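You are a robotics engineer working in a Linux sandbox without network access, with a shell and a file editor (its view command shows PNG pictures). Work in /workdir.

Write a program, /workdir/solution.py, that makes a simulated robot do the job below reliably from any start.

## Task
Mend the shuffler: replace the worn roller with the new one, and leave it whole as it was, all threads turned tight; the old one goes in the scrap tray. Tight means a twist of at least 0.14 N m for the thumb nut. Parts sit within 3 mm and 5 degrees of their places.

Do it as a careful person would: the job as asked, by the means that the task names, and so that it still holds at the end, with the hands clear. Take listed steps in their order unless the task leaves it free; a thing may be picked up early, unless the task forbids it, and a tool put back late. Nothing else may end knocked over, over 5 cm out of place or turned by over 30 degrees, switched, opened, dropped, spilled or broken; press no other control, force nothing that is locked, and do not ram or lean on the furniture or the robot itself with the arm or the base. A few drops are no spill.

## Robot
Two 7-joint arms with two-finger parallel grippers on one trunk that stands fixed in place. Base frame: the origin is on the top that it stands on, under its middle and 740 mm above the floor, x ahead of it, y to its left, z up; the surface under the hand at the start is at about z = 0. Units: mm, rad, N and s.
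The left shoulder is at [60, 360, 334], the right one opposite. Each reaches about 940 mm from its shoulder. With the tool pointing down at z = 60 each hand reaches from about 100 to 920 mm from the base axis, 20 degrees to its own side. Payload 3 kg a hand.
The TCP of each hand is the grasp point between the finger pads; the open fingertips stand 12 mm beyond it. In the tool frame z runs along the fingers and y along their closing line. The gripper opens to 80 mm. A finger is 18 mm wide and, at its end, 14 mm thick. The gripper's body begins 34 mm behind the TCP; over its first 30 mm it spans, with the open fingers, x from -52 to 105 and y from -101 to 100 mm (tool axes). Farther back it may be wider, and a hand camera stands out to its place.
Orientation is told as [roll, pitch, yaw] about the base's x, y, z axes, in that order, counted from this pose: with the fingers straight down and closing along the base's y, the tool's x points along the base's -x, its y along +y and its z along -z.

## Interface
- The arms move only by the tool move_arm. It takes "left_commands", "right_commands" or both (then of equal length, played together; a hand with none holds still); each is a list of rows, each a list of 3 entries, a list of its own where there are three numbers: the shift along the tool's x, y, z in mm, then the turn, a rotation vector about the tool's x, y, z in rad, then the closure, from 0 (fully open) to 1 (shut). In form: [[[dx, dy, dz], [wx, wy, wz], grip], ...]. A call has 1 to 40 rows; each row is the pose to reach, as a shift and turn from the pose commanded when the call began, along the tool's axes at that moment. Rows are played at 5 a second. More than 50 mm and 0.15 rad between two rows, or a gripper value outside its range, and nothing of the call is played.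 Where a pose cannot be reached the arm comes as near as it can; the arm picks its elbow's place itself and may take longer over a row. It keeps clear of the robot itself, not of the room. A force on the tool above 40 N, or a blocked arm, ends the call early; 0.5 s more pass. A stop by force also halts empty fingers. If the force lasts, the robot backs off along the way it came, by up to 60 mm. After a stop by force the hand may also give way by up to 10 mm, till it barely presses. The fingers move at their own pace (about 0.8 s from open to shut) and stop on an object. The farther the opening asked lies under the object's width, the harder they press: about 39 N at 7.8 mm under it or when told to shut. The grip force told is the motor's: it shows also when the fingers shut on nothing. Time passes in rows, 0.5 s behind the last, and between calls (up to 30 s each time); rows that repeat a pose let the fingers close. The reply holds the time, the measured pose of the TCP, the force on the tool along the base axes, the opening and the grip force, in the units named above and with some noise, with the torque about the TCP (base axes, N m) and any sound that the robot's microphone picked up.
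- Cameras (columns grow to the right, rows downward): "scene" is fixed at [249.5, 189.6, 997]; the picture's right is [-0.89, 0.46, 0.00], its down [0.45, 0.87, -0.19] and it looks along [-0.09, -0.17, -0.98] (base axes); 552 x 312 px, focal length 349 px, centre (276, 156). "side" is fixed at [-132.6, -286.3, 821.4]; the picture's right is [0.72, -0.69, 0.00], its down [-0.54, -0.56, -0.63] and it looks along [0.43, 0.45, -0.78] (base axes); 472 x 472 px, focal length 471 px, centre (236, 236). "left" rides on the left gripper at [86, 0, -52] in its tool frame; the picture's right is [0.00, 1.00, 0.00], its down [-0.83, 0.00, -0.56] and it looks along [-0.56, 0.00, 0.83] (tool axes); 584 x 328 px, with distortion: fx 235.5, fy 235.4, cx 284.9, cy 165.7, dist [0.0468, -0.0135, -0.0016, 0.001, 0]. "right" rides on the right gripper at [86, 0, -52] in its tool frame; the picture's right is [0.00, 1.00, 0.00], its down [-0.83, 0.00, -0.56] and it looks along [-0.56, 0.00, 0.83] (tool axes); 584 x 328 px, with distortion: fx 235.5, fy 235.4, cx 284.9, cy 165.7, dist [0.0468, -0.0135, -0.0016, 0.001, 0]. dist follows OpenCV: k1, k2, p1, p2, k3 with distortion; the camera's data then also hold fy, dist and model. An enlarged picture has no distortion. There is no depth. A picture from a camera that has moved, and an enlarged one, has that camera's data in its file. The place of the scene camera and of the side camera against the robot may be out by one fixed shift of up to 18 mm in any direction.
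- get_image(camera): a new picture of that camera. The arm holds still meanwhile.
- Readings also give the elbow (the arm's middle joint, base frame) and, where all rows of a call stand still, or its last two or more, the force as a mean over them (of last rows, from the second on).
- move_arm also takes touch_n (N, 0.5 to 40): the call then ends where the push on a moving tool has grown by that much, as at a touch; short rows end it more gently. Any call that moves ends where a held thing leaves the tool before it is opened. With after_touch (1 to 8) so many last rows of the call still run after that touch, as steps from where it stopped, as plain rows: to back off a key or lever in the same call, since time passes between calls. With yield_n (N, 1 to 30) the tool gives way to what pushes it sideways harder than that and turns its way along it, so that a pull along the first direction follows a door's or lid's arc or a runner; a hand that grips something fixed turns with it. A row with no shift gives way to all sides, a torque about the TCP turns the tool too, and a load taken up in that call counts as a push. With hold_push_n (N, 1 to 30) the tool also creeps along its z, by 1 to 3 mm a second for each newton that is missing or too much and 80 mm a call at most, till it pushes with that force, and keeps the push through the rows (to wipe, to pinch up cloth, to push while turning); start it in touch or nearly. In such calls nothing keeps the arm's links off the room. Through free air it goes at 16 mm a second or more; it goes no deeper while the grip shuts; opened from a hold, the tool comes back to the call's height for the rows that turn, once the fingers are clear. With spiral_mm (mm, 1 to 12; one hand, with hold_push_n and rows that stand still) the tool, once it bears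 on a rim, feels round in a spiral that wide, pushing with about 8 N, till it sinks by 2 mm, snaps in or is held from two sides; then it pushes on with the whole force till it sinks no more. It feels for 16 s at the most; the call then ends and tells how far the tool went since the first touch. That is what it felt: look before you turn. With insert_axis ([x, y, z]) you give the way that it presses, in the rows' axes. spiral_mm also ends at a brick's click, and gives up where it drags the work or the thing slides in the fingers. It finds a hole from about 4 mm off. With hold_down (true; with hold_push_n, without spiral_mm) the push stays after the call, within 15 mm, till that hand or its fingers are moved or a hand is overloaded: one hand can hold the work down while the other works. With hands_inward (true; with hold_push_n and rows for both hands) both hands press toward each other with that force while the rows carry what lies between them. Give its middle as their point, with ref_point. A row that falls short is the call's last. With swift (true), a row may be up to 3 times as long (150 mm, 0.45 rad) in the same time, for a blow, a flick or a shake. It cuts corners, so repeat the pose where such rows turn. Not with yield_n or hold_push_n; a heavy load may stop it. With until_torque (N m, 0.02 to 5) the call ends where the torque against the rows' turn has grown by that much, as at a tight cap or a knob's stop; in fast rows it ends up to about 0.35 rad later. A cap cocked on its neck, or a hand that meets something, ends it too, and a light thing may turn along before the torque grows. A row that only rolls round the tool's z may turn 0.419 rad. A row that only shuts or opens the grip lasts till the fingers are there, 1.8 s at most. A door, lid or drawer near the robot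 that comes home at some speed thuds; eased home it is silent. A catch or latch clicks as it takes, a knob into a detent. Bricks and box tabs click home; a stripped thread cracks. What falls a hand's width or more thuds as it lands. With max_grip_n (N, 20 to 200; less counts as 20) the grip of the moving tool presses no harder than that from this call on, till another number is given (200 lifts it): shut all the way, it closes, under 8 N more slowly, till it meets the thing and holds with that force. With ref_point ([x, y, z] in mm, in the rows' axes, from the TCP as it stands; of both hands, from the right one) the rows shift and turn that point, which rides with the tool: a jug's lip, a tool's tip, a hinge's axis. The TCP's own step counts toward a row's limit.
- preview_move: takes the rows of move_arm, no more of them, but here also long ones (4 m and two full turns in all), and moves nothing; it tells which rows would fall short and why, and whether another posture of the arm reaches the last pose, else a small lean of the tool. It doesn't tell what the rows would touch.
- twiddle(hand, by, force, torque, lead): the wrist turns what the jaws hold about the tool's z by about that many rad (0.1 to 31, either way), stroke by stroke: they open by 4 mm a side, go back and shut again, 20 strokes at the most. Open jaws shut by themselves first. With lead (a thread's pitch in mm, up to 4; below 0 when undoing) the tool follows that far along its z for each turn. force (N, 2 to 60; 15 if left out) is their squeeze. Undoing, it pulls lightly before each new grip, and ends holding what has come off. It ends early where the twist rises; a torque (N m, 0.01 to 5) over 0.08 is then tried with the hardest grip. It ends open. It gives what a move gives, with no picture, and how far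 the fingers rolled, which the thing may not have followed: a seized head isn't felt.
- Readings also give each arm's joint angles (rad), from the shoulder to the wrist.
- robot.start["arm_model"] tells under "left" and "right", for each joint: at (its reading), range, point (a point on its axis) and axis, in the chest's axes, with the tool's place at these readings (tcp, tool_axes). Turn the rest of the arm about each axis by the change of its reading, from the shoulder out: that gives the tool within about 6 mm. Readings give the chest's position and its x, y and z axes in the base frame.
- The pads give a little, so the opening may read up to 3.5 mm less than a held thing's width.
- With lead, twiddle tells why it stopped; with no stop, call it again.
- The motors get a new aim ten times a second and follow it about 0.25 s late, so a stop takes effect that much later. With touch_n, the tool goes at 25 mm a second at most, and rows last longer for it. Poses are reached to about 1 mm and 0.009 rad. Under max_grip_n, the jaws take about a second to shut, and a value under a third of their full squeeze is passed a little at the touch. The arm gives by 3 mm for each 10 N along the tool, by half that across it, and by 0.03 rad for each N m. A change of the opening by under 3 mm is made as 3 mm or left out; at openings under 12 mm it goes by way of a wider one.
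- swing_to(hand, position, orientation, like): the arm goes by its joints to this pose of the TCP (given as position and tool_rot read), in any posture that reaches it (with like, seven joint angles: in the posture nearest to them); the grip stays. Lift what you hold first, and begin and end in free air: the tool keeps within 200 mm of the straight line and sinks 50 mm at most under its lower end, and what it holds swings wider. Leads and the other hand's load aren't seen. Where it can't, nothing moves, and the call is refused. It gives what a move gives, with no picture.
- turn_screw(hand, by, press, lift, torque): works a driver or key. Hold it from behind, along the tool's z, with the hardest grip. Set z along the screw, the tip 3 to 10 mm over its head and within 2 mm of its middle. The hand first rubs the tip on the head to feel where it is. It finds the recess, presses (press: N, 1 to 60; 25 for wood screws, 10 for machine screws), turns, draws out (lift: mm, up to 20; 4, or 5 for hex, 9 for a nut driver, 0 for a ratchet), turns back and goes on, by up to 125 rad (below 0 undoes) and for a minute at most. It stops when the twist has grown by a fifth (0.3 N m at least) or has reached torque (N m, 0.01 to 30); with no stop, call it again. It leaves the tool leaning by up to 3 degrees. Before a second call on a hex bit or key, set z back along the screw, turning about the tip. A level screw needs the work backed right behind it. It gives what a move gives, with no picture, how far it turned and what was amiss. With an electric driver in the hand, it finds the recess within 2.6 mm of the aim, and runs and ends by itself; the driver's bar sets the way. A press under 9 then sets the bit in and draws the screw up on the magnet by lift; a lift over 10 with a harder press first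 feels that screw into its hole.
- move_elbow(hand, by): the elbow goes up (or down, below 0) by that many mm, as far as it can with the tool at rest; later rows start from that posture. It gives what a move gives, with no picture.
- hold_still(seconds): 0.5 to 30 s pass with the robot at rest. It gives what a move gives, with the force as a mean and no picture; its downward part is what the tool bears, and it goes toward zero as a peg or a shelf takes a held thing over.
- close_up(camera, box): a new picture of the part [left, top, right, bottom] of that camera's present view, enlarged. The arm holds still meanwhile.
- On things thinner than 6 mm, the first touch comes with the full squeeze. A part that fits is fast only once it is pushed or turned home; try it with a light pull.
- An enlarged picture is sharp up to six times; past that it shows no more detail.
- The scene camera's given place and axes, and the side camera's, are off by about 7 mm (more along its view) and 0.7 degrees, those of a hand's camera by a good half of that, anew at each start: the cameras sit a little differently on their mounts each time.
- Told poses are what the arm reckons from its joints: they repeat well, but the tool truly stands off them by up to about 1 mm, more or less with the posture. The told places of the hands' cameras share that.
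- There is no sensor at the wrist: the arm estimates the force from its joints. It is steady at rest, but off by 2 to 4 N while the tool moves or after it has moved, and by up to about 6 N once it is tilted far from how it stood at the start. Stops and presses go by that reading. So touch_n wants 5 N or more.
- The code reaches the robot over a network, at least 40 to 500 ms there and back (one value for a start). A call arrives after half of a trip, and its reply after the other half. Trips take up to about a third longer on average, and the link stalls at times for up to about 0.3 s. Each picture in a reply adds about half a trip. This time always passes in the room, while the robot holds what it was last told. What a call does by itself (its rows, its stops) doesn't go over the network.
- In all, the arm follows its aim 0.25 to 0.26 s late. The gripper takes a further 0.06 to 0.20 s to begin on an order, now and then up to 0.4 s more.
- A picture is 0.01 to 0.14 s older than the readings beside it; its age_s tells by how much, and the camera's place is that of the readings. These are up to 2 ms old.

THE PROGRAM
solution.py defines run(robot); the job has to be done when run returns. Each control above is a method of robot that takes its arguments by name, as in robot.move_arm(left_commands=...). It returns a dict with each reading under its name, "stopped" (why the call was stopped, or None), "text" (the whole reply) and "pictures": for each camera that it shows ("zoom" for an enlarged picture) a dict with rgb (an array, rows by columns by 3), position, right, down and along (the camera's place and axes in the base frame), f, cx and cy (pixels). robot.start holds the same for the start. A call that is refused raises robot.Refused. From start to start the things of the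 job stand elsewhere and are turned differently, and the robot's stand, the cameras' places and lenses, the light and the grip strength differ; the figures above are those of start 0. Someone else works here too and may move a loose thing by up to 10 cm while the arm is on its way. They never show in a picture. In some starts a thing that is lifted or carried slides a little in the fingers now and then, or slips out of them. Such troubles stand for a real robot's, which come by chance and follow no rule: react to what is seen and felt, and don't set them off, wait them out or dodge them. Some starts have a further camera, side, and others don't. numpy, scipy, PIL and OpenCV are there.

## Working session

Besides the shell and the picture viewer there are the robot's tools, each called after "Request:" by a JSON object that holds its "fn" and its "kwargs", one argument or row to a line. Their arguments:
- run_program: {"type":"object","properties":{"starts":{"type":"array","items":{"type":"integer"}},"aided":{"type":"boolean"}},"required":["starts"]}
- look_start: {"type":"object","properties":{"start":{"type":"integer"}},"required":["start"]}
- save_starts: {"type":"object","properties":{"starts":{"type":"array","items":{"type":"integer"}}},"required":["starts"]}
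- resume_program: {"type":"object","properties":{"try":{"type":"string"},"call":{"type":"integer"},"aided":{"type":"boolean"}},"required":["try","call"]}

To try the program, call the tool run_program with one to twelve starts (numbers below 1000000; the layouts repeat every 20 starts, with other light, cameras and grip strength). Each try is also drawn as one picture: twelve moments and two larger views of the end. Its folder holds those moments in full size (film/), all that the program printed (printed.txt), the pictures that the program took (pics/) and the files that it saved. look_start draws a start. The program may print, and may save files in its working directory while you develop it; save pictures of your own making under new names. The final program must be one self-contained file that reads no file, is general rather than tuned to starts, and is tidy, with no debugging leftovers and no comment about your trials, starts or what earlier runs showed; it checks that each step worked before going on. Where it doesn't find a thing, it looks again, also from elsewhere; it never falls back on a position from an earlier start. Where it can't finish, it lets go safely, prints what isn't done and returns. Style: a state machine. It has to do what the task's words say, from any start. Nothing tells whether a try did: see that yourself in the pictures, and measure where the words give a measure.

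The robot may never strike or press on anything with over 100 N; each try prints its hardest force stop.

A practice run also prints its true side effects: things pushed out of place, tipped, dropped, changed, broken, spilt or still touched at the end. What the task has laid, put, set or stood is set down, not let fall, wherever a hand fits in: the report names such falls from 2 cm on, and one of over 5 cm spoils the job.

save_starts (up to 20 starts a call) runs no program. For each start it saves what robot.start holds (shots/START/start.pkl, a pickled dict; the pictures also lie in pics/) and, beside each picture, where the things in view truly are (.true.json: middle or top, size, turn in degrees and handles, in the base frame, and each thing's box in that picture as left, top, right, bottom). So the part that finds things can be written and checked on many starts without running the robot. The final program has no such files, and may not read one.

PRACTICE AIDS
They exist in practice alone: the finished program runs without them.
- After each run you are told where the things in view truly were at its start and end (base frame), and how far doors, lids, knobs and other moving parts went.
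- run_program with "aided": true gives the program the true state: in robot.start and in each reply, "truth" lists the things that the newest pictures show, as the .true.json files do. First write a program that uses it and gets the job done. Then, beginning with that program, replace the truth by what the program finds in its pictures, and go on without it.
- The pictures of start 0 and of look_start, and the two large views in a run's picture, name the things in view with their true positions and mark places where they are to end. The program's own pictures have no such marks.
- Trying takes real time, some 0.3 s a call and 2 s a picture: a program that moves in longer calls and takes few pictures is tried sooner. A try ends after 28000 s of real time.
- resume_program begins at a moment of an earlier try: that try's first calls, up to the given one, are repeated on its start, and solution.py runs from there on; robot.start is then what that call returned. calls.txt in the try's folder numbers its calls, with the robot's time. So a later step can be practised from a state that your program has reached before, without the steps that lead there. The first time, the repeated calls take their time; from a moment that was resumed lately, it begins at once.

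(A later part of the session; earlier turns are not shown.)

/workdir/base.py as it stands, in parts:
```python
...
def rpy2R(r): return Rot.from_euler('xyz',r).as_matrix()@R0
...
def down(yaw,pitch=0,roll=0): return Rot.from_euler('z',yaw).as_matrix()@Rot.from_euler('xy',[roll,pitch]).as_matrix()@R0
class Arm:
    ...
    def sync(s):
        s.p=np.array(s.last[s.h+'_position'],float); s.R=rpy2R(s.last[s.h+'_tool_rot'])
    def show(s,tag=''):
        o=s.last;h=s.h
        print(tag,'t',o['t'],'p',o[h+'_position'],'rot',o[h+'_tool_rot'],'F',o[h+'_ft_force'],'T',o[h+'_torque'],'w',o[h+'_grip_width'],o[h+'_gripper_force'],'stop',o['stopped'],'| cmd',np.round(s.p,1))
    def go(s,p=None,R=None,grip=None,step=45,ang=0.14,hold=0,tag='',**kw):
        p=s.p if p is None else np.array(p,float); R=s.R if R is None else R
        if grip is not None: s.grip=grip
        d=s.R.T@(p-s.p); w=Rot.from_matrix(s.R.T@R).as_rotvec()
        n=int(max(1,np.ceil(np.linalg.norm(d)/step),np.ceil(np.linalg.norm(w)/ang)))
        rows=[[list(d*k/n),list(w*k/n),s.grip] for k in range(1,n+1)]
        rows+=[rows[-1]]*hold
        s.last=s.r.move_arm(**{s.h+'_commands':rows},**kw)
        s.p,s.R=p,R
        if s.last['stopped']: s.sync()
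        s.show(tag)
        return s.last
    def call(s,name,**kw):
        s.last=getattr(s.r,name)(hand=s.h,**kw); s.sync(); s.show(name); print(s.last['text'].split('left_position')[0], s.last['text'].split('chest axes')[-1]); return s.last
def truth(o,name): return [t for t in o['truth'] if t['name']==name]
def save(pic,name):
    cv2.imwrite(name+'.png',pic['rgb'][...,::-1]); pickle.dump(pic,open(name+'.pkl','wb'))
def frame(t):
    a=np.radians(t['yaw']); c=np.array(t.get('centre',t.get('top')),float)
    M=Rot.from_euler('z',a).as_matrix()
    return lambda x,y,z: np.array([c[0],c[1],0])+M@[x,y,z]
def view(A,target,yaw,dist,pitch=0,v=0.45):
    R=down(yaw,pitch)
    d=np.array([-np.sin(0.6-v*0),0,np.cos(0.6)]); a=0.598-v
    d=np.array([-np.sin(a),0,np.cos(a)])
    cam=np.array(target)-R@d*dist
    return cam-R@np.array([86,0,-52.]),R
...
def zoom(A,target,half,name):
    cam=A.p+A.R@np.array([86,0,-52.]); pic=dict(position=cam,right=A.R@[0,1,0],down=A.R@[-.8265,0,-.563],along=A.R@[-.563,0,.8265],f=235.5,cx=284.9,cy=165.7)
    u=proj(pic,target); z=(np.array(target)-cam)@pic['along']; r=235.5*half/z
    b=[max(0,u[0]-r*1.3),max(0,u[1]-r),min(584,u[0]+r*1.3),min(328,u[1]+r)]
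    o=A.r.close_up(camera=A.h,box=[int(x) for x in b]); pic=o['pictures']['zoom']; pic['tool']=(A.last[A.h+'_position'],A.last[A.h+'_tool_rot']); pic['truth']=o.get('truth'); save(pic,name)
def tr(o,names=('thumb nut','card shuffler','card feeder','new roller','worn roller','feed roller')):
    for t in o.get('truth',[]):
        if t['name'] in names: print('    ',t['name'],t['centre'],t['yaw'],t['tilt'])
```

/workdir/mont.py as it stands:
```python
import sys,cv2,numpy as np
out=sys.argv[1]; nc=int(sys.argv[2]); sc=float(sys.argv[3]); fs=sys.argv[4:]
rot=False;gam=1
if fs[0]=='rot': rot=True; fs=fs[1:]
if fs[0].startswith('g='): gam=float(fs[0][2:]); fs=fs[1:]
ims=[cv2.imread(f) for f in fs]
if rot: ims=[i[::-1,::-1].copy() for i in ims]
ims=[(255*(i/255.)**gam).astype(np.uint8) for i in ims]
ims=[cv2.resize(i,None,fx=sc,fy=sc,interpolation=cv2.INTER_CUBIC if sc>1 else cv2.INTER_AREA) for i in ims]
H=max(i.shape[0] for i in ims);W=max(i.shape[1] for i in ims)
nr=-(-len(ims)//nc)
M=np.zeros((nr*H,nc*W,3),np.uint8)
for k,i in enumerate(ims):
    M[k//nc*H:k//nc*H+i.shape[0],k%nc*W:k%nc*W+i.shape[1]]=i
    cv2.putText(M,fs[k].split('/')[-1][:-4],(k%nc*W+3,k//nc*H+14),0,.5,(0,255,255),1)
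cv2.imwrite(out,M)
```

View /workdir/v/a.png

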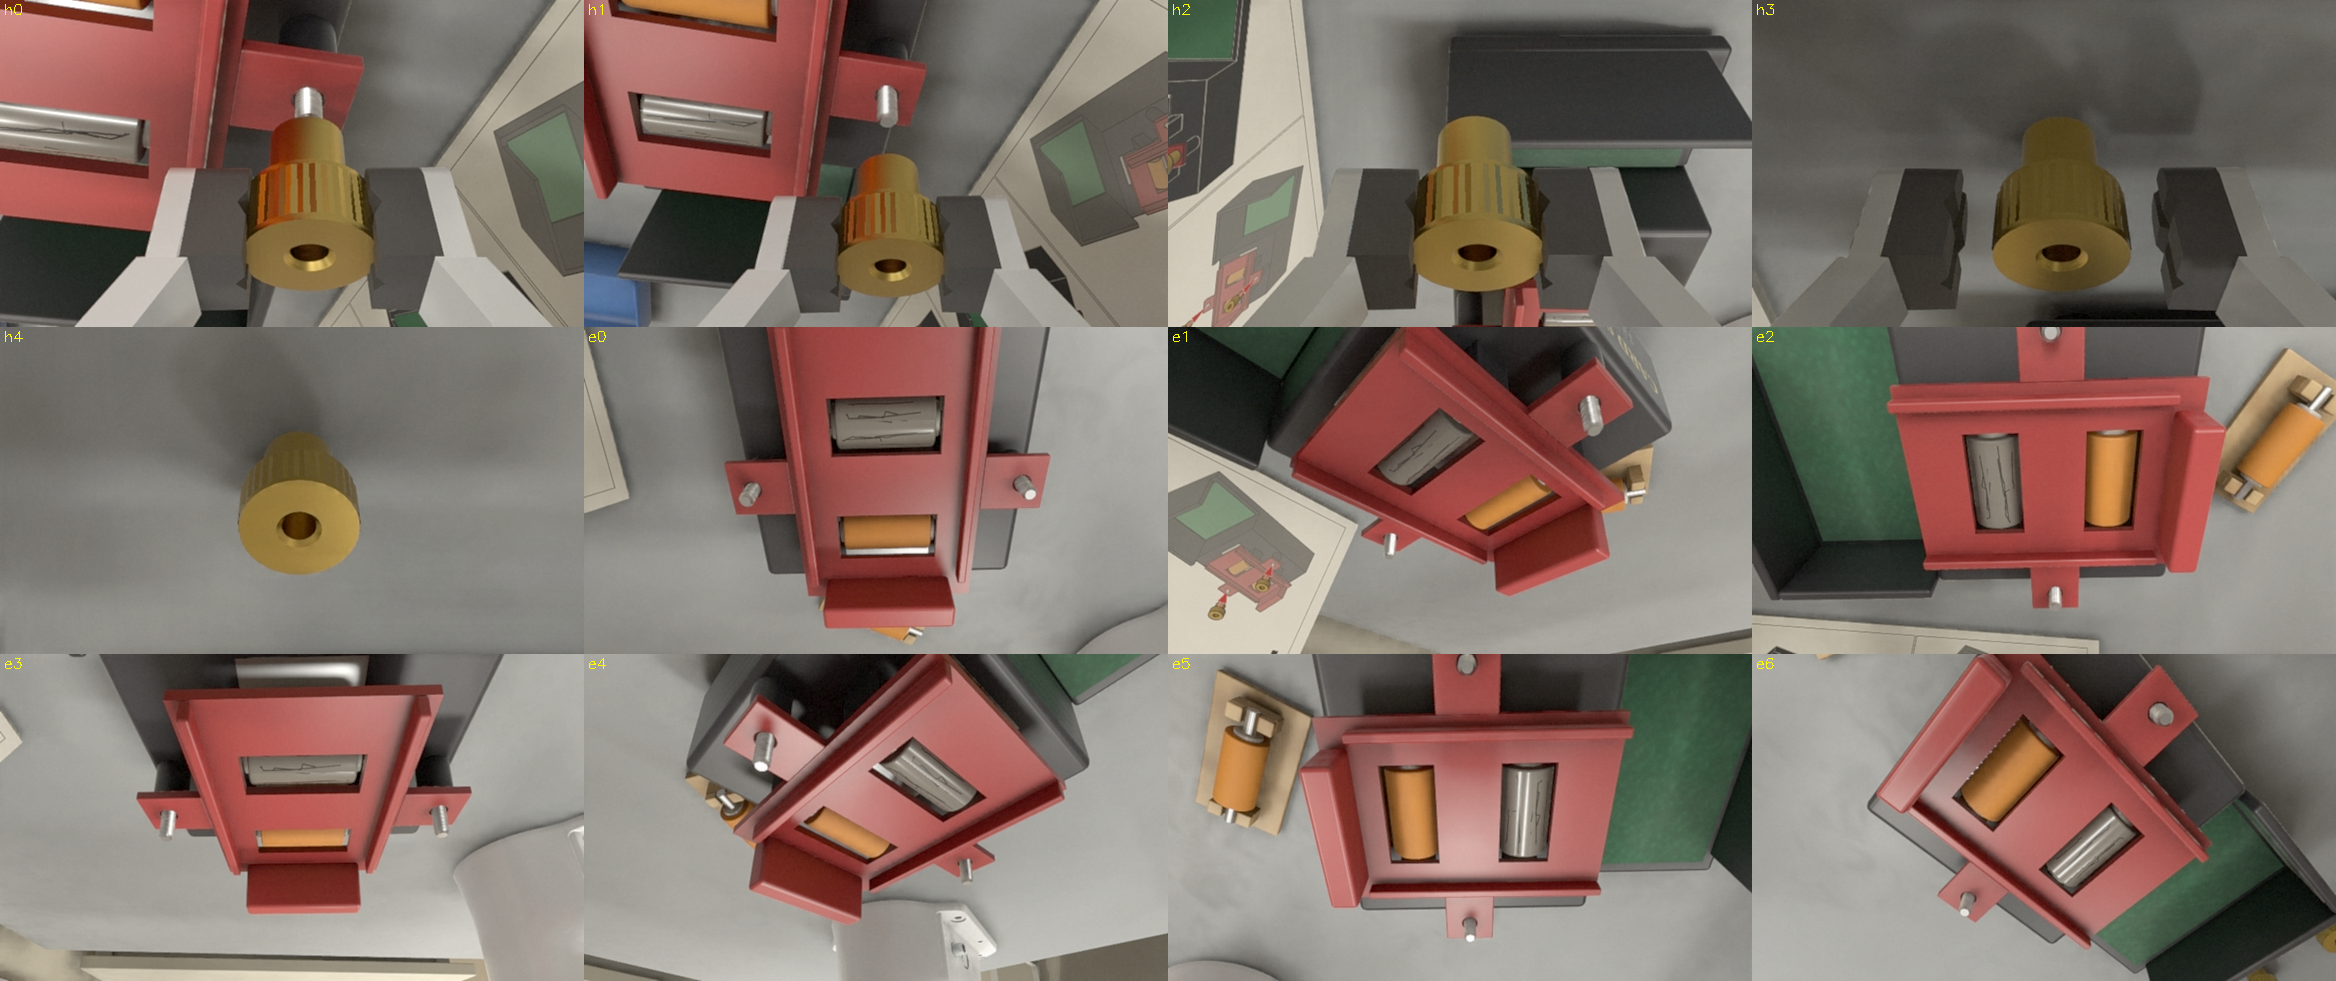

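```bash
cd /workdir; cat > ortho.py <<'E'
import numpy as np,cv2,pickle,sys
def ortho(pic,c,yaw,z,ext=(-75,75,-75,75),s=6,grid=10,gam=.7):
    a=np.radians(yaw); xs=np.arange(ext[0],ext[1],1/s); ys=np.arange(ext[3],ext[2],-1/s)
    X,Y=np.meshgrid(xs,ys)
    P=np.stack([c[0]+np.cos(a)*X-np.sin(a)*Y,c[1]+np.sin(a)*X+np.cos(a)*Y,np.full_like(X,z)],-1)-pic['position']
    d=P@pic['along']; u=pic['cx']+pic['f']*(P@pic['right'])/d; v=pic['cy']+pic['f']*(P@pic['down'])/d
    im=cv2.remap(pic['rgb'],u.astype('f4'),v.astype('f4'),cv2.INTER_CUBIC)[...,::-1]
    im=(255*(im/255.)**gam).astype('u1').copy()
    for g in range(-300,301,grid):
        x=int(round((g-ext[0])*s)); y=int(round((ext[3]-g)*s))
        ov=im.copy(); cv2.line(ov,(x,0),(x,im.shape[0]),(255,255,0),1); cv2.line(ov,(0,y),(im.shape[1],y),(255,255,0),1)
        im=cv2.addWeighted(im,.7,ov,.3,0)
        cv2.putText(im,str(g),(x+1,10),0,.35,(0,255,255),1); cv2.putText(im,str(g),(1,y-1),0,.35,(0,255,255),1)
    return im
def ld(f): return pickle.load(open(f,'rb'))
E
python3 - <<'E'
from ortho import *
ims=[ortho(ld(f'runs/004_start0/d{k}.pkl'),(308,178),-84,z,s=5) for z in (79,105) for k in (0,2,7)]
cv2.imwrite('v/a.png',np.vstack([np.hstack(ims[:3]),np.hstack(ims[3:])]))
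E
```

```text
(no output)
```

View /workdir/v/a.png

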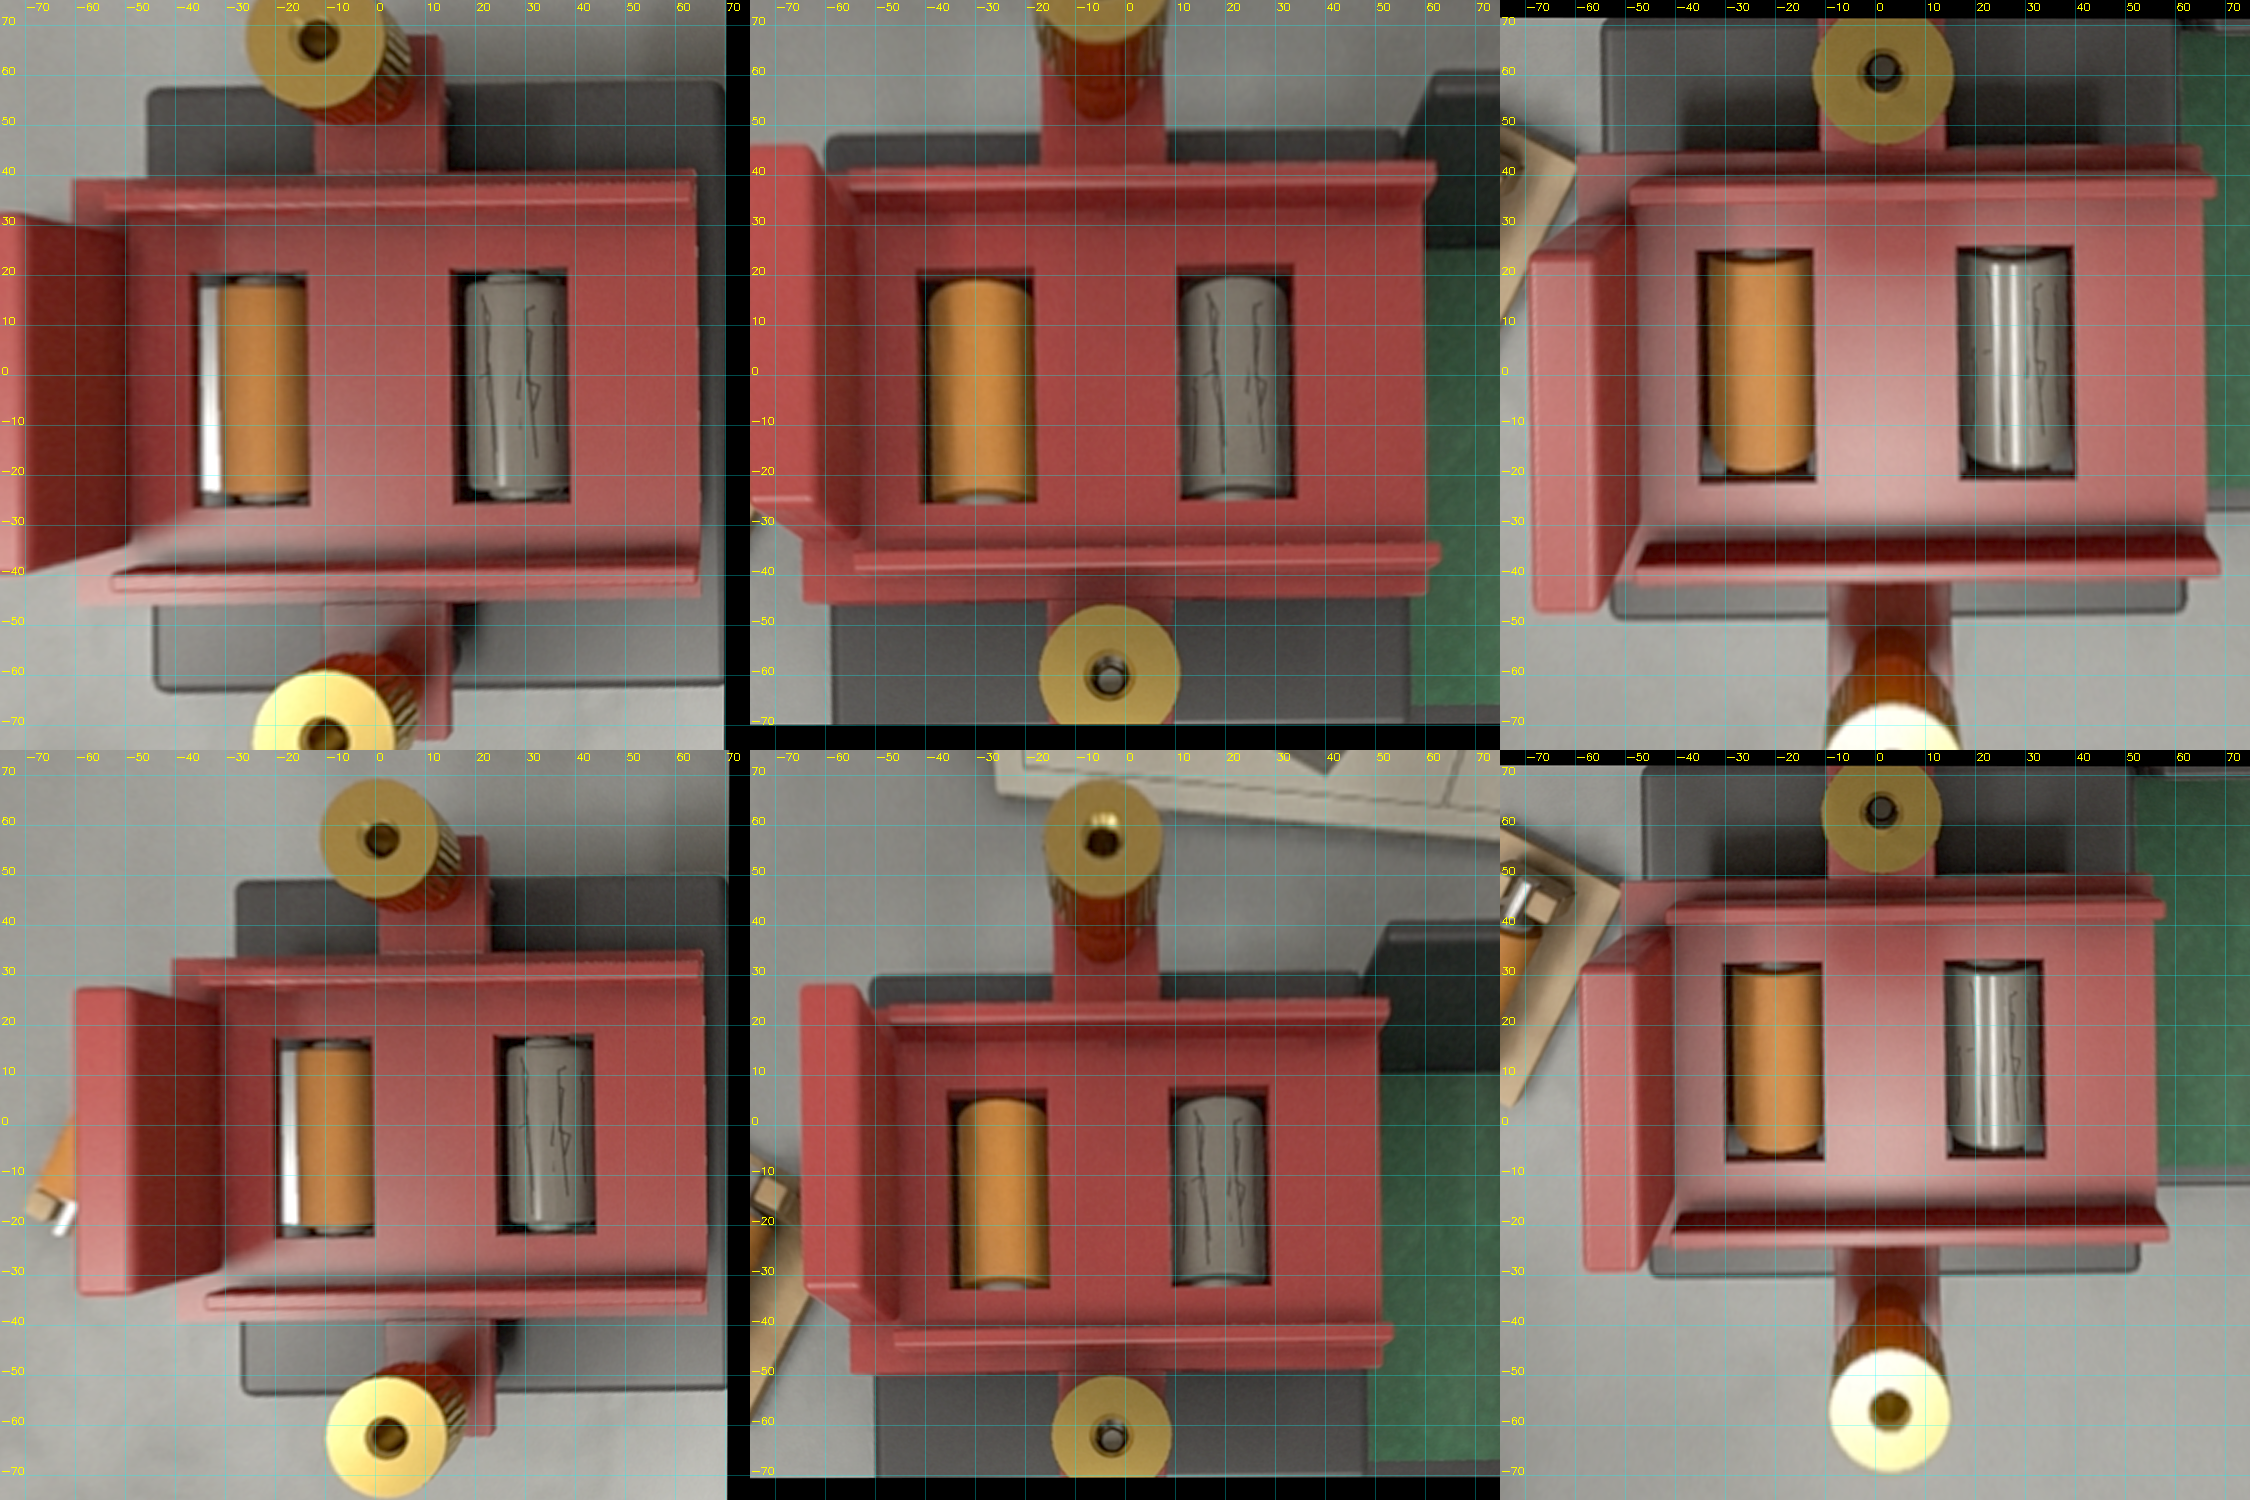

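```bash
cd /workdir; cat > ex5.py <<'E'
def run(robot):
    R=Arm(robot,'right'); R.grip=0.55
    F=frame(dict(yaw=-83.2,centre=[306.4,177.2,90]))
    y=np.radians(186.8)
    R.go(F(-54.5,0,150),down(y))
    R.go(F(-54.5,0,96),hold=1)
    save(robot.get_image(camera='right')['pictures']['right'],'f0')
    R.go(grip=1,max_grip_n=40,hold=4)
    save(robot.get_image(camera='right')['pictures']['right'],'f1')
    R.go(R.p+[0,0,20],step=4,touch_n=12)
    o=robot.get_image(camera='right');save(o['pictures']['right'],'f2');tr(o)
    R.go(R.p+[0,0,50])
    R.go([390,-200,160])
    o=robot.get_image(camera='right');save(o['pictures']['right'],'f3');tr(o)
    R.go([390,-200,30])
    R.go([390,-200,15],step=3,touch_n=5)
    R.go(grip=0.55,hold=3)
    R.go(R.p+[0,0,150])
    o=robot.get_image(camera='right');save(o['pictures']['right'],'f4');tr(o)
    k=0
    for yaw,pitch,dist in [(186,0,170),(141,-0.5,170),(96,0,170),(96,-0.6,170),(51,-0.5,170),(6,0,170)]:
        p,Rm=view(R,F(0,0,65),np.radians(yaw),dist,pitch,0.2)
        R.go(p,Rm,hold=1); zoom(R,F(0,0,65),75,f'g{k}'); k+=1
    tr(robot.get_image(camera='right'))
    R.go(F(25,0,120),down(y-np.pi),grip=0.52)
    R.go(F(25,0,74),hold=1,touch_n=8)
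    save(robot.get_image(camera='right')['pictures']['right'],'f5')
    R.go(grip=1,max_grip_n=20,hold=4)
    R.go(R.p+[0,0,20],step=4,touch_n=12)
    zoom(R,R.p+[0,0,-10],45,'f6')
    R.go(R.p+[0,0,60])
    R.go([205,-150,150],down(np.radians(90)))
    zoom(R,[205,-150,10],80,'f7')
    R.go([205,-150,30])
    R.go([205,-150,15],step=3,touch_n=5)
    R.go(grip=0.55,hold=3)
    R.go(R.p+[0,0,150])
    zoom(R,[205,-150,10],80,'f8')
    k=0
    for yaw,pitch,dist in [(186,0,150),(141,-0.5,150),(96,0,150),(96,-0.6,150),(51,-0.5,150),(6,0,150)]:
        p,Rm=view(R,F(25,0,65),np.radians(yaw),dist,pitch,0.2)
        R.go(p,Rm,hold=1); zoom(R,F(25,0,65),50,f'i{k}'); k+=1
    tr(robot.get_image(camera='right'))
    k=0
    for yaw,pitch,dist in [(-22,0,230),(23,0,230),(68,0,230),(113,0,230),(158,0,200)]:
        p,Rm=view(R,[296,302,19],np.radians(yaw),dist,pitch,0.3)
        R.go(p,Rm,hold=1); zoom(R,[296,302,19],45,f'j{k}'); k+=1
E
cat base.py ex5.py > solution.py; tail -2 runs/006_start0/calls.txt
```

```text
78 462.6 s close_up
79 463.0 s get_image
```

Request:
{"fn": "resume_program", "kwargs": {
  "try": "006_start0",
  "call": 78,
  "aided": true
}}

```text
start 0: the program ran to its end; ended at 552 s after 65 calls; force stops 0; side effects: none; picture: runs/007_start0/film.png
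truly, at the start (base frame, mm): card shuffler middle [313.0, 132.0, 46.0], turned -84.0 degrees; card feeder middle [308.0, 178.0, 90.0], turned -84.0 degrees; feed roller middle [305.0, 203.0, 69.0], turned -84.0 degrees; new roller middle [296.0, 302.0, 19.0], turned -112.0 degrees; thumb nut middle [250.0, 172.0, 91.0], turned -84.0 degrees; thumb nut middle [365.0, 185.0, 91.0], turned -84.0 degrees; worn roller middle [310.0, 153.0, 69.0], turned -84.0 degrees; scrap tray top [205.0, -150.0, 4.0], turned -90.0 degrees; leaflet middle [560.0, 22.0, 133.0], turned -90.0 degrees; roller rest middle [296.0, 302.0, 11.0], turned -112.0 degrees
truly, at the end (base frame, mm): card shuffler middle [312.0, 131.0, 46.0], turned -83.0 degrees; card feeder middle [397.0, -254.0, 15.0], turned -83.0 degrees; feed roller middle [303.0, 202.0, 69.0], turned -83.0 degrees; new roller middle [296.0, 302.0, 19.0], turned -112.0 degrees; thumb nut middle [330.0, -60.0, 12.0], turned 96.0 degrees; thumb nut middle [391.0, -40.0, 12.0], turned -84.0 degrees; worn roller middle [207.0, -144.0, 15.0], turned -1.0 degrees; scrap tray top [205.0, -150.0, 4.0], turned -90.0 degrees; scrap tray middle [205.0, -150.0, 13.0], turned -90.0 degrees; leaflet middle [560.0, 22.0, 133.0], turned -90.0 degrees; roller rest middle [296.0, 302.0, 11.0], turned -112.0 degrees
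2, -0.004, 1.543] F [0.6, 1.6, 3.2] T [-0.27, 0.15, 0.0] w 20.9 18.5 stop stopped in row 5 (right hand): the force on the tool changed by as much as was asked; the commanded pose now lies on the row's line, as far along as the tool got | cmd [ 206.5 -145.6   20.6]
 t 521.4 p [206.5, -145.6, 20.6] rot [-0.002, -0.004, 1.543] F [0.6, 1.7, 2.7] T [-0.27, 0.17, 0.01] w 36.0 0.1 stop None | cmd [ 206.5 -145.6   20.6]
 t 523.0 p [206.1, -145.2, 171.0] rot [-0.002, -0.005, 1.543] F [1.8, 1.1, 1.2] T [-0.23, 0.31, -0.15] w 36.0 0.0 stop None | cmd [ 206.5 -145.6  170.6]
 t 526.1 p [249.3, 25.7, 159.0] rot [0.002, 0.002, 2.529] F [1.3, 0.7, 0.9] T [-0.21, 0.11, 0.18] w 36.0 0.1 stop None | cmd [281.6 149.5 151.3]
 t 528.9 p [275.3, -7.2, 161.5] rot [0.007, -0.503, 1.738] F [-0.2, 0.7, -0.5] T [0.09, 0.15, 0.21] w 36.0 0.1 stop None | cmd [322.5 141.7 154.1]
 t 532.2 p [289.3, 32.0, 158.8] rot [0.003, 0.005, 0.955] F [1.7, 0.9, 0.4] T [-0.21, 0.39, -0.01] w 36.0 0.2 stop None | cmd [306.4 180.1 151.3]
 t 534.6 p [257.3, -11.4, 159.7] rot [0.002, -0.597, 0.953] F [1.6, 1.5, 0.1] T [-0.08, 0.2, -0.12] w 36.0 0.0 stop None | cmd [312.  126.8 151.9]
 t 538.0 p [256.3, 6.9, 162.2] rot [0.002, -0.503, 0.173] F [0.5, 1.6, 0.4] T [-0.14, 0.14, -0.07] w 36.0 0.1 stop None | cmd [298.7 139.2 154.1]
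 t 540.1 p [272.5, 0.3, 158.3] rot [0.059, -0.286, -0.18] F [0.7, 1.9, 1.5] T [-0.2, 0.1, -0.09] w 36.0 0.1 stop None | cmd [337.1 155.3 151.3]
     card shuffler [312.0, 131.0, 46.0] -83.0 0
     card feeder [397.0, -254.0, 15.0] -83.0 0
     feed roller [303.0, 202.0, 69.0] -83.0 11
     new roller [296.0, 302.0, 19.0] -112.0 11
     thumb nut [330.0, -60.0, 12.0] 96.0 0
     thumb nut [391.0, -40.0, 12.0] -84.0 0
     worn roller [207.0, -144.0, 15.0] -1.0 11
 t 541.9 p [273.1, 4.0, 159.2] rot [0.077, -0.291, -0.203] F [0.9, 1.2, 1.5] T [-0.18, 0.02, 0.04] w 36.0 0.1 stop None | cmd [313.1 295.1 186.9]
 t 544.6 p [270.2, 17.4, 156.5] rot [-0.148, -0.26, 0.614] F [1.3, 1.8, 0.6] T [-0.16, 0.12, -0.08] w 36.0 0.0 stop None | cmd [313.  309.2 186.9]
 t 546.5 p [265.5, 20.3, 155.4] rot [-0.221, -0.202, 0.948] F [0.6, 1.6, -1.2] T [-0.19, 0.01, -0.05] w 36.0 0.0 stop None | cmd [302.9 319.1 186.9]
 t 549.1 p [252.2, 24.1, 151.2] rot [-0.3, 0.012, 1.707] F [0.0, -1.1, 1.3] T [0.04, 0.2, -0.14] w 36.0 0.2 stop None | cmd [288.8 319.  186.9]
 t 551.0 p [245.2, 22.8, 131.5] rot [-0.283, 0.143, 2.143] F [1.7, 0.7, 0.8] T [-0.23, 0.16, -0.13] w 36.0 0.0 stop None | cmd [270.7 312.2 158.2]
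```

```bash
cd /workdir/runs/007_start0; head -50 printed.txt | cut -c1-260|grep -v 'nut\|new roller'; python3 ../../mont.py ../../v/a.png 4 1.0 g=0.7 f?.png g?.png i2.png
```

```text
 t 464.7 p [299.5, 231.2, 150.2] rot [0.004, 0.003, -3.028] F [0.4, 0.6, 0.8] T [-0.08, 0.23, -0.03] w 36.0 0.1 stop None | cmd [299.9 231.3 150. ]
 t 466.1 p [299.6, 230.6, 96.0] rot [0.001, 0.004, -3.023] F [0.6, 0.3, 2.3] T [-0.01, 0.11, -0.04] w 36.0 0.0 stop None | cmd [299.9 231.3  96. ]
 t 468.7 p [299.6, 230.6, 96.3] rot [0.003, 0.004, -3.023] F [0.2, 0.5, 1.9] T [-0.03, 0.07, -0.03] w 11.9 39.4 stop None | cmd [299.9 231.3  96. ]
 t 470.9 p [299.4, 230.8, 116.6] rot [0.001, 0.004, -3.023] F [1.9, 0.8, 0.4] T [-0.13, 0.46, -0.09] w 11.9 38.4 stop None | cmd [299.9 231.3 116. ]
     card shuffler [312.0, 131.0, 46.0] -83.0 0
     card feeder [306.0, 177.0, 110.0] -83.0 0
     feed roller [303.0, 202.0, 69.0] -83.0 11
     worn roller [309.0, 152.0, 69.0] -83.0 11
 t 472.5 p [299.1, 230.9, 166.6] rot [0.001, 0.004, -3.023] F [1.5, 2.3, 0.9] T [-0.24, 0.29, 0.06] w 11.9 38.7 stop None | cmd [299.9 231.3 166. ]
 t 475.2 p [389.8, -200.8, 161.3] rot [0.004, -0.002, -3.025] F [2.2, 0.4, 0.7] T [-0.12, 0.11, -0.06] w 11.9 38.5 stop None | cmd [ 390. -200.  160.]
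     card shuffler [312.0, 131.0, 46.0] -83.0 0
     card feeder [396.0, -254.0, 155.0] -83.0 0
     feed roller [303.0, 202.0, 69.0] -83.0 11
     worn roller [309.0, 152.0, 69.0] -83.0 11
 t 477.0 p [390.2, -200.1, 30.8] rot [0.004, 0.0, -3.023] F [1.3, 0.8, 1.8] T [-0.19, 0.16, -0.12] w 11.9 38.5 stop None | cmd [ 390. -200.   30.]
 t 478.9 p [390.7, -199.7, 21.9] rot [0.004, 0.0, -3.023] F [0.8, 1.3, 1.6] T [-0.16, 0.06, -0.18] w 11.9 39.1 stop stopped in row 5 (right hand): the force on the tool changed by as much as was asked; the commanded pose now lies on the row's line, as far alon
 t 480.9 p [390.1, -200.4, 21.8] rot [0.004, 0.0, -3.023] F [0.7, 0.2, 1.3] T [-0.1, 0.08, -0.14] w 36.0 0.1 stop None | cmd [ 390.7 -199.7   21.9]
 t 482.5 p [389.8, -201.3, 172.1] rot [0.004, 0.001, -3.023] F [2.0, 0.6, 1.7] T [-0.22, 0.29, -0.04] w 36.0 0.1 stop None | cmd [ 390.7 -199.7  171.9]
     card shuffler [312.0, 131.0, 46.0] -83.0 0
     card feeder [397.0, -254.0, 15.0] -83.0 0
     feed roller [303.0, 202.0, 69.0] -83.0 11
     worn roller [309.0, 152.0, 69.0] -83.0 11
 t 485.9 p [284.7, 174.0, 170.6] rot [0.0, 0.001, -3.037] F [2.0, 1.1, 1.1] T [-0.21, 0.4, 0.06] w 36.0 0.1 stop None | cmd [286.4 175.1 169.7]
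 t 488.7 p [330.7, 155.8, 166.9] rot [-0.003, -0.497, 2.461] F [0.6, 1.9, 2.2] T [-0.31, -0.02, -0.16] w 36.0 0.0 stop None | cmd [331.7 156.7 166.5]
 t 491.5 p [303.1, 196.3, 170.3] rot [-0.002, 0.0, 1.675] F [1.2, 0.7, 0.2] T [-0.22, 0.31, 0.05] w 36.0 0.0 stop None | cmd [304.3 197.2 169.7]
 t 493.9 p [309.7, 133.7, 163.2] rot [0.003, -0.6, 1.67] F [0.8, 2.6, 0.1] T [-0.42, 0.29, -0.08] w 36.0 0.0 stop None | cmd [310.8 134.9 162.8]
 t 496.6 p [284.9, 151.4, 167.0] rot [0.002, -0.501, 0.888] F [-0.6, 3.4, 0.5] T [-0.34, 0.06, -0.28] w 36.0 0.1 stop None | cmd [285.9 151.9 166.5]
 t 499.4 p [324.5, 178.4, 170.1] rot [0.0, 0.0, 0.105] F [0.7, -1.5, 2.6] T [0.02, 0.1, 0.05] w 36.0 0.0 stop None | cmd [326.4 179.3 169.7]
     card shuffler [312.0, 131.0, 46.0] -83.0 0
     card feeder [397.0, -254.0, 15.0] -83.0 0
     feed roller [303.0, 202.0, 69.0] -83.0 11
     worn roller [309.0, 152.0, 69.0] -83.0 11
 t 501.4 p [308.2, 151.2, 121.4] rot [0.003, -0.002, 0.119] F [1.5, 1.5, 2.2] T [0.01, 0.1, -0.1] w 38.9 0.1 stop None | cmd [309.4 152.4 120. ]
 t 504.2 p [308.1, 151.1, 74.6] rot [0.0, 0.0, 0.119] F [1.2, 0.3, 1.8] T [-0.24, 0.36, 0.0] w 38.9 0.0 stop None | cmd [309.4 152.4  74. ]
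 t 507.4 p [308.2, 151.9, 75.0] rot [0.001, 0.0, 0.12] F [-1.5, 0.2, 3.7] T [-0.11, 0.23, -0.04] w 20.9 18.1 stop None | cmd [309.4 152.4  74. ]
 t 509.2 p [308.0, 152.0, 94.3] rot [0.0, 0.0, 0.12] F [1.5, 1.4, 1.0] T [-0.22, 0.26, -0.01] w 20.9 18.5 stop None | cmd [309.4 152.4  94. ]
 t 510.7 p [308.1, 151.3, 154.2] rot [0.0, 0.0, 0.12] F [1.8, 1.8, 2.3] T [-0.21, 0.18, 0.03] w 20.9 18.4 stop None | cmd [309.4 152.4 154. ]
 t 516.1 p [206.6, -145.4, 149.5] rot [0.0, -0.004, 1.543] F [0.8, 0.8, 0.6] T [-0.09, 0.44, 0.0] w 20.9 18.2 stop None | cmd [ 205. -150.  150.]
```

View /workdir/v/a.png

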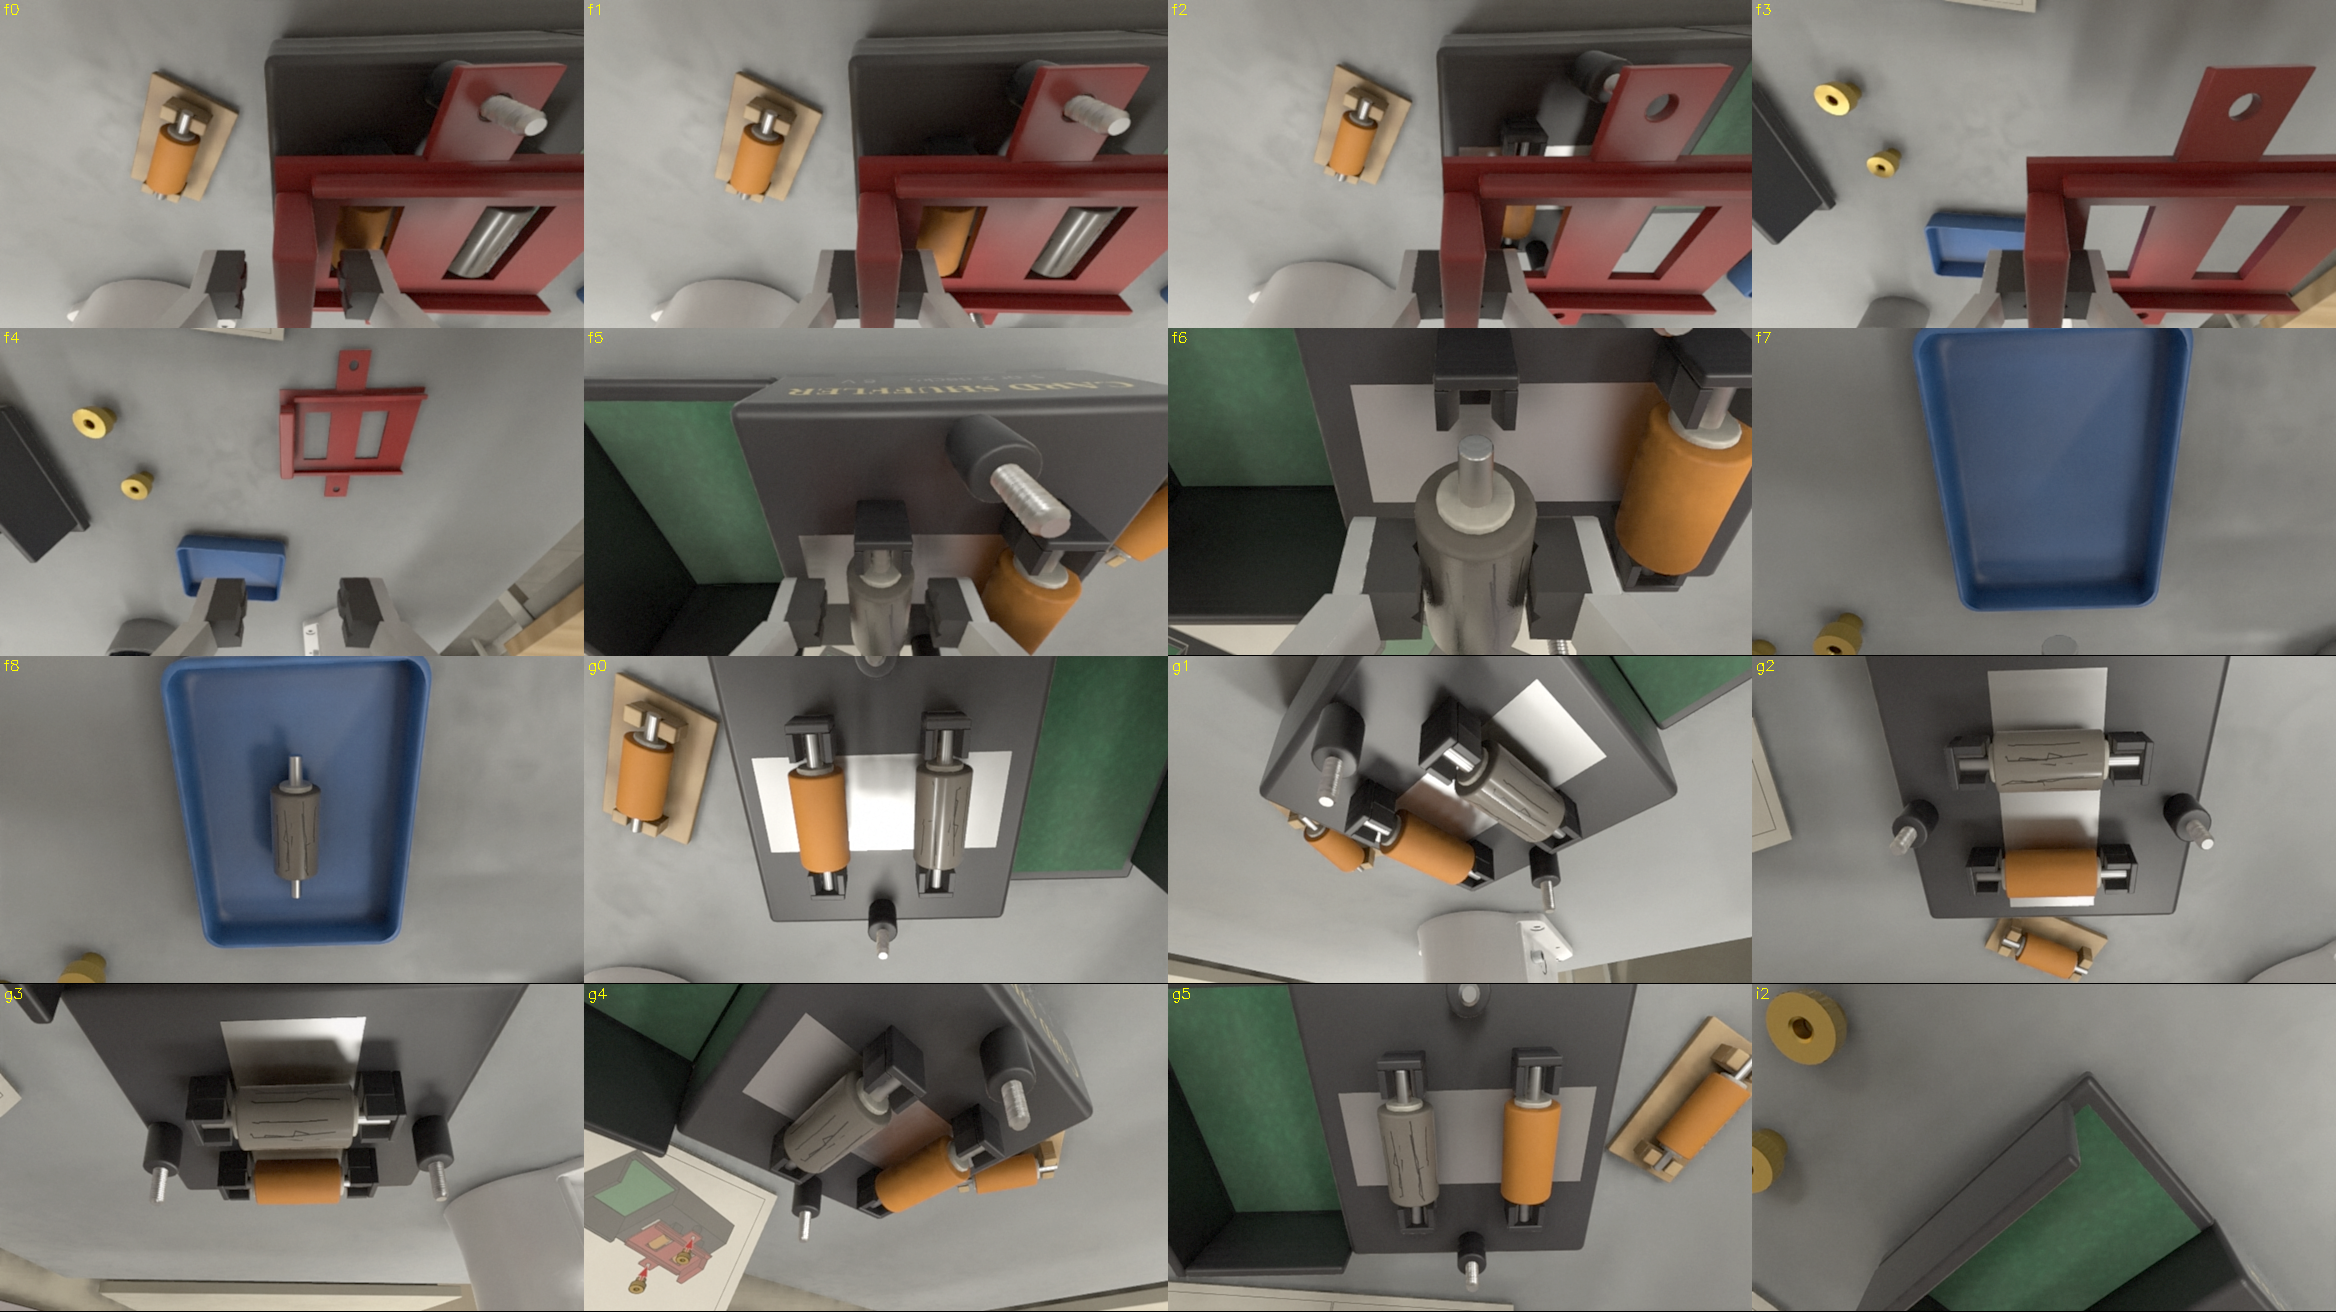

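```bash
cd /workdir; python3 - <<'E'
s=open('base.py').read()
s=s.replace("""        if s.last['stopped']: s.sync()
        s.show(tag)""","""        extra=s.last['text'].split('chest axes')[-1].split('\\n')[1:]
        if extra: print('   >>',extra)
        if s.last['stopped'] or 'short' in s.last['text']: s.sync()
        s.show(tag)""")
s=s.replace("    def call(s,name","""    def meas(s): return np.array(s.last[s.h+'_position'],float),rpy2R(s.last[s.h+'_tool_rot'])
    def fine(s,p,R=None,n=3,tol=0.25):
        R=s.R if R is None else R; p=np.array(p,float)
        for k in range(n):
            m,Rm=s.meas()
            if np.linalg.norm(m-p)<tol and Rot.from_matrix(R@Rm.T).magnitude()<0.004: break
            s.go(s.p+p-m,R@Rm.T@s.R,tag='fine')
        print('      err',np.round(s.meas()[0]-p,2))
    def call(s,name""")
s=s.replace("print(s.last['text'].split('left_position')[0], s.last['text'].split('chest axes')[-1])","print('   >>',s.last['text'].split('chest axes')[-1].split('\\n')[1:],s.last[s.h+'_joint angles'],s.last[s.h+'_elbow'])")
open('base.py','w').write(s)
E
cat > ex6.py <<'E'
def run(robot):
    R=Arm(robot,'right'); R.grip=0.55
    print(robot.start['right_joint angles'],robot.start['right_elbow'])
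    F=frame(dict(yaw=-83.2,centre=[306.4,177.2,90]))
    y=np.radians(6.8)
    R.go([300,-80,200]); R.call('move_elbow',by=500)
    k=0
    for yaw,pitch,dist in [(186,0,150),(141,-0.5,150),(96,0,150),(96,-0.6,150),(51,-0.5,150),(6,0,150)]:
        p,Rm=view(R,F(25,0,65),np.radians(yaw),dist,pitch,0.2)
        R.go(p,Rm,hold=1); zoom(R,F(25,0,65),50,f'i{k}'); k+=1
    k=0
    R.go(R.p+[0,0,50])
    for yaw,pitch,dist in [(23,0,230),(68,0,230),(113,0,230),(158,0,200)]:
        p,Rm=view(R,[296,302,19],np.radians(yaw),dist,pitch,0.3)
        R.go(p,Rm,hold=1); zoom(R,[296,302,19],45,f'j{k}'); k+=1
    R.go([296,302,80],down(np.radians(158)),grip=0.5); R.fine([296,302,80])
    zoom(R,[296,302,19],45,'j4')
    R.go([296,302,24]);R.fine([296,302,24],down(np.radians(158)))
    R.go(grip=1,max_grip_n=25,hold=2)
    zoom(R,R.p+[0,0,-5],50,'j5')
    R.go(R.p+[0,0,30],step=10)
    zoom(R,R.p+[0,0,-15],50,'j6')
    R.go(R.p+[0,0,80])
    Rm=down(y+np.pi)
    R.go(F(25,0,135),Rm); R.fine(F(25,0,135),Rm)
    o=robot.get_image(camera='right');save(o['pictures']['right'],'k0');tr(o)
    R.go(R.p+[0,0,-45]); R.fine(F(25,0,90),Rm)
    o=robot.get_image(camera='right');save(o['pictures']['right'],'k1');tr(o)
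    R.go(R.p+[0,0,-19],step=2,touch_n=5)
    o=robot.get_image(camera='right');save(o['pictures']['right'],'k2');tr(o)
    R.go(grip=0.55,hold=3)
    R.go(R.p+[0,0,80])
    o=robot.get_image(camera='right');save(o['pictures']['right'],'k3');tr(o)
    G=frame(dict(yaw=-83.2,centre=[396.6,-254.2,90]))
    R.go(G(-54.5,0,160),Rm)
    R.go(G(-54.5,0,21.5),Rm);R.fine(G(-54.5,0,21.5),Rm)
    R.go(grip=1,max_grip_n=60,hold=3)
    R.go(R.p+[0,0,150])
    R.go(F(-54.5,0,170));
    R.go(F(-54.5,0,113)); R.fine(F(-54.5,0,113),Rm)
    o=robot.get_image(camera='right');save(o['pictures']['right'],'k4');tr(o)
    R.go(R.p+[0,0,-19],step=2,touch_n=6)
    o=robot.get_image(camera='right');save(o['pictures']['right'],'k5');tr(o)
E
cat base.py ex6.py > solution.py; sed -n '116,128p' runs/007_start0/calls.txt
```

```text
116 517.9 s move_arm
117 519.6 s move_arm
118 521.4 s move_arm
119 523.0 s move_arm
120 523.2 s close_up
121 526.1 s move_arm
122 526.4 s close_up
123 528.9 s move_arm
124 529.2 s close_up
125 532.2 s move_arm
126 532.5 s close_up
127 534.6 s move_arm
128 535.0 s close_up
```

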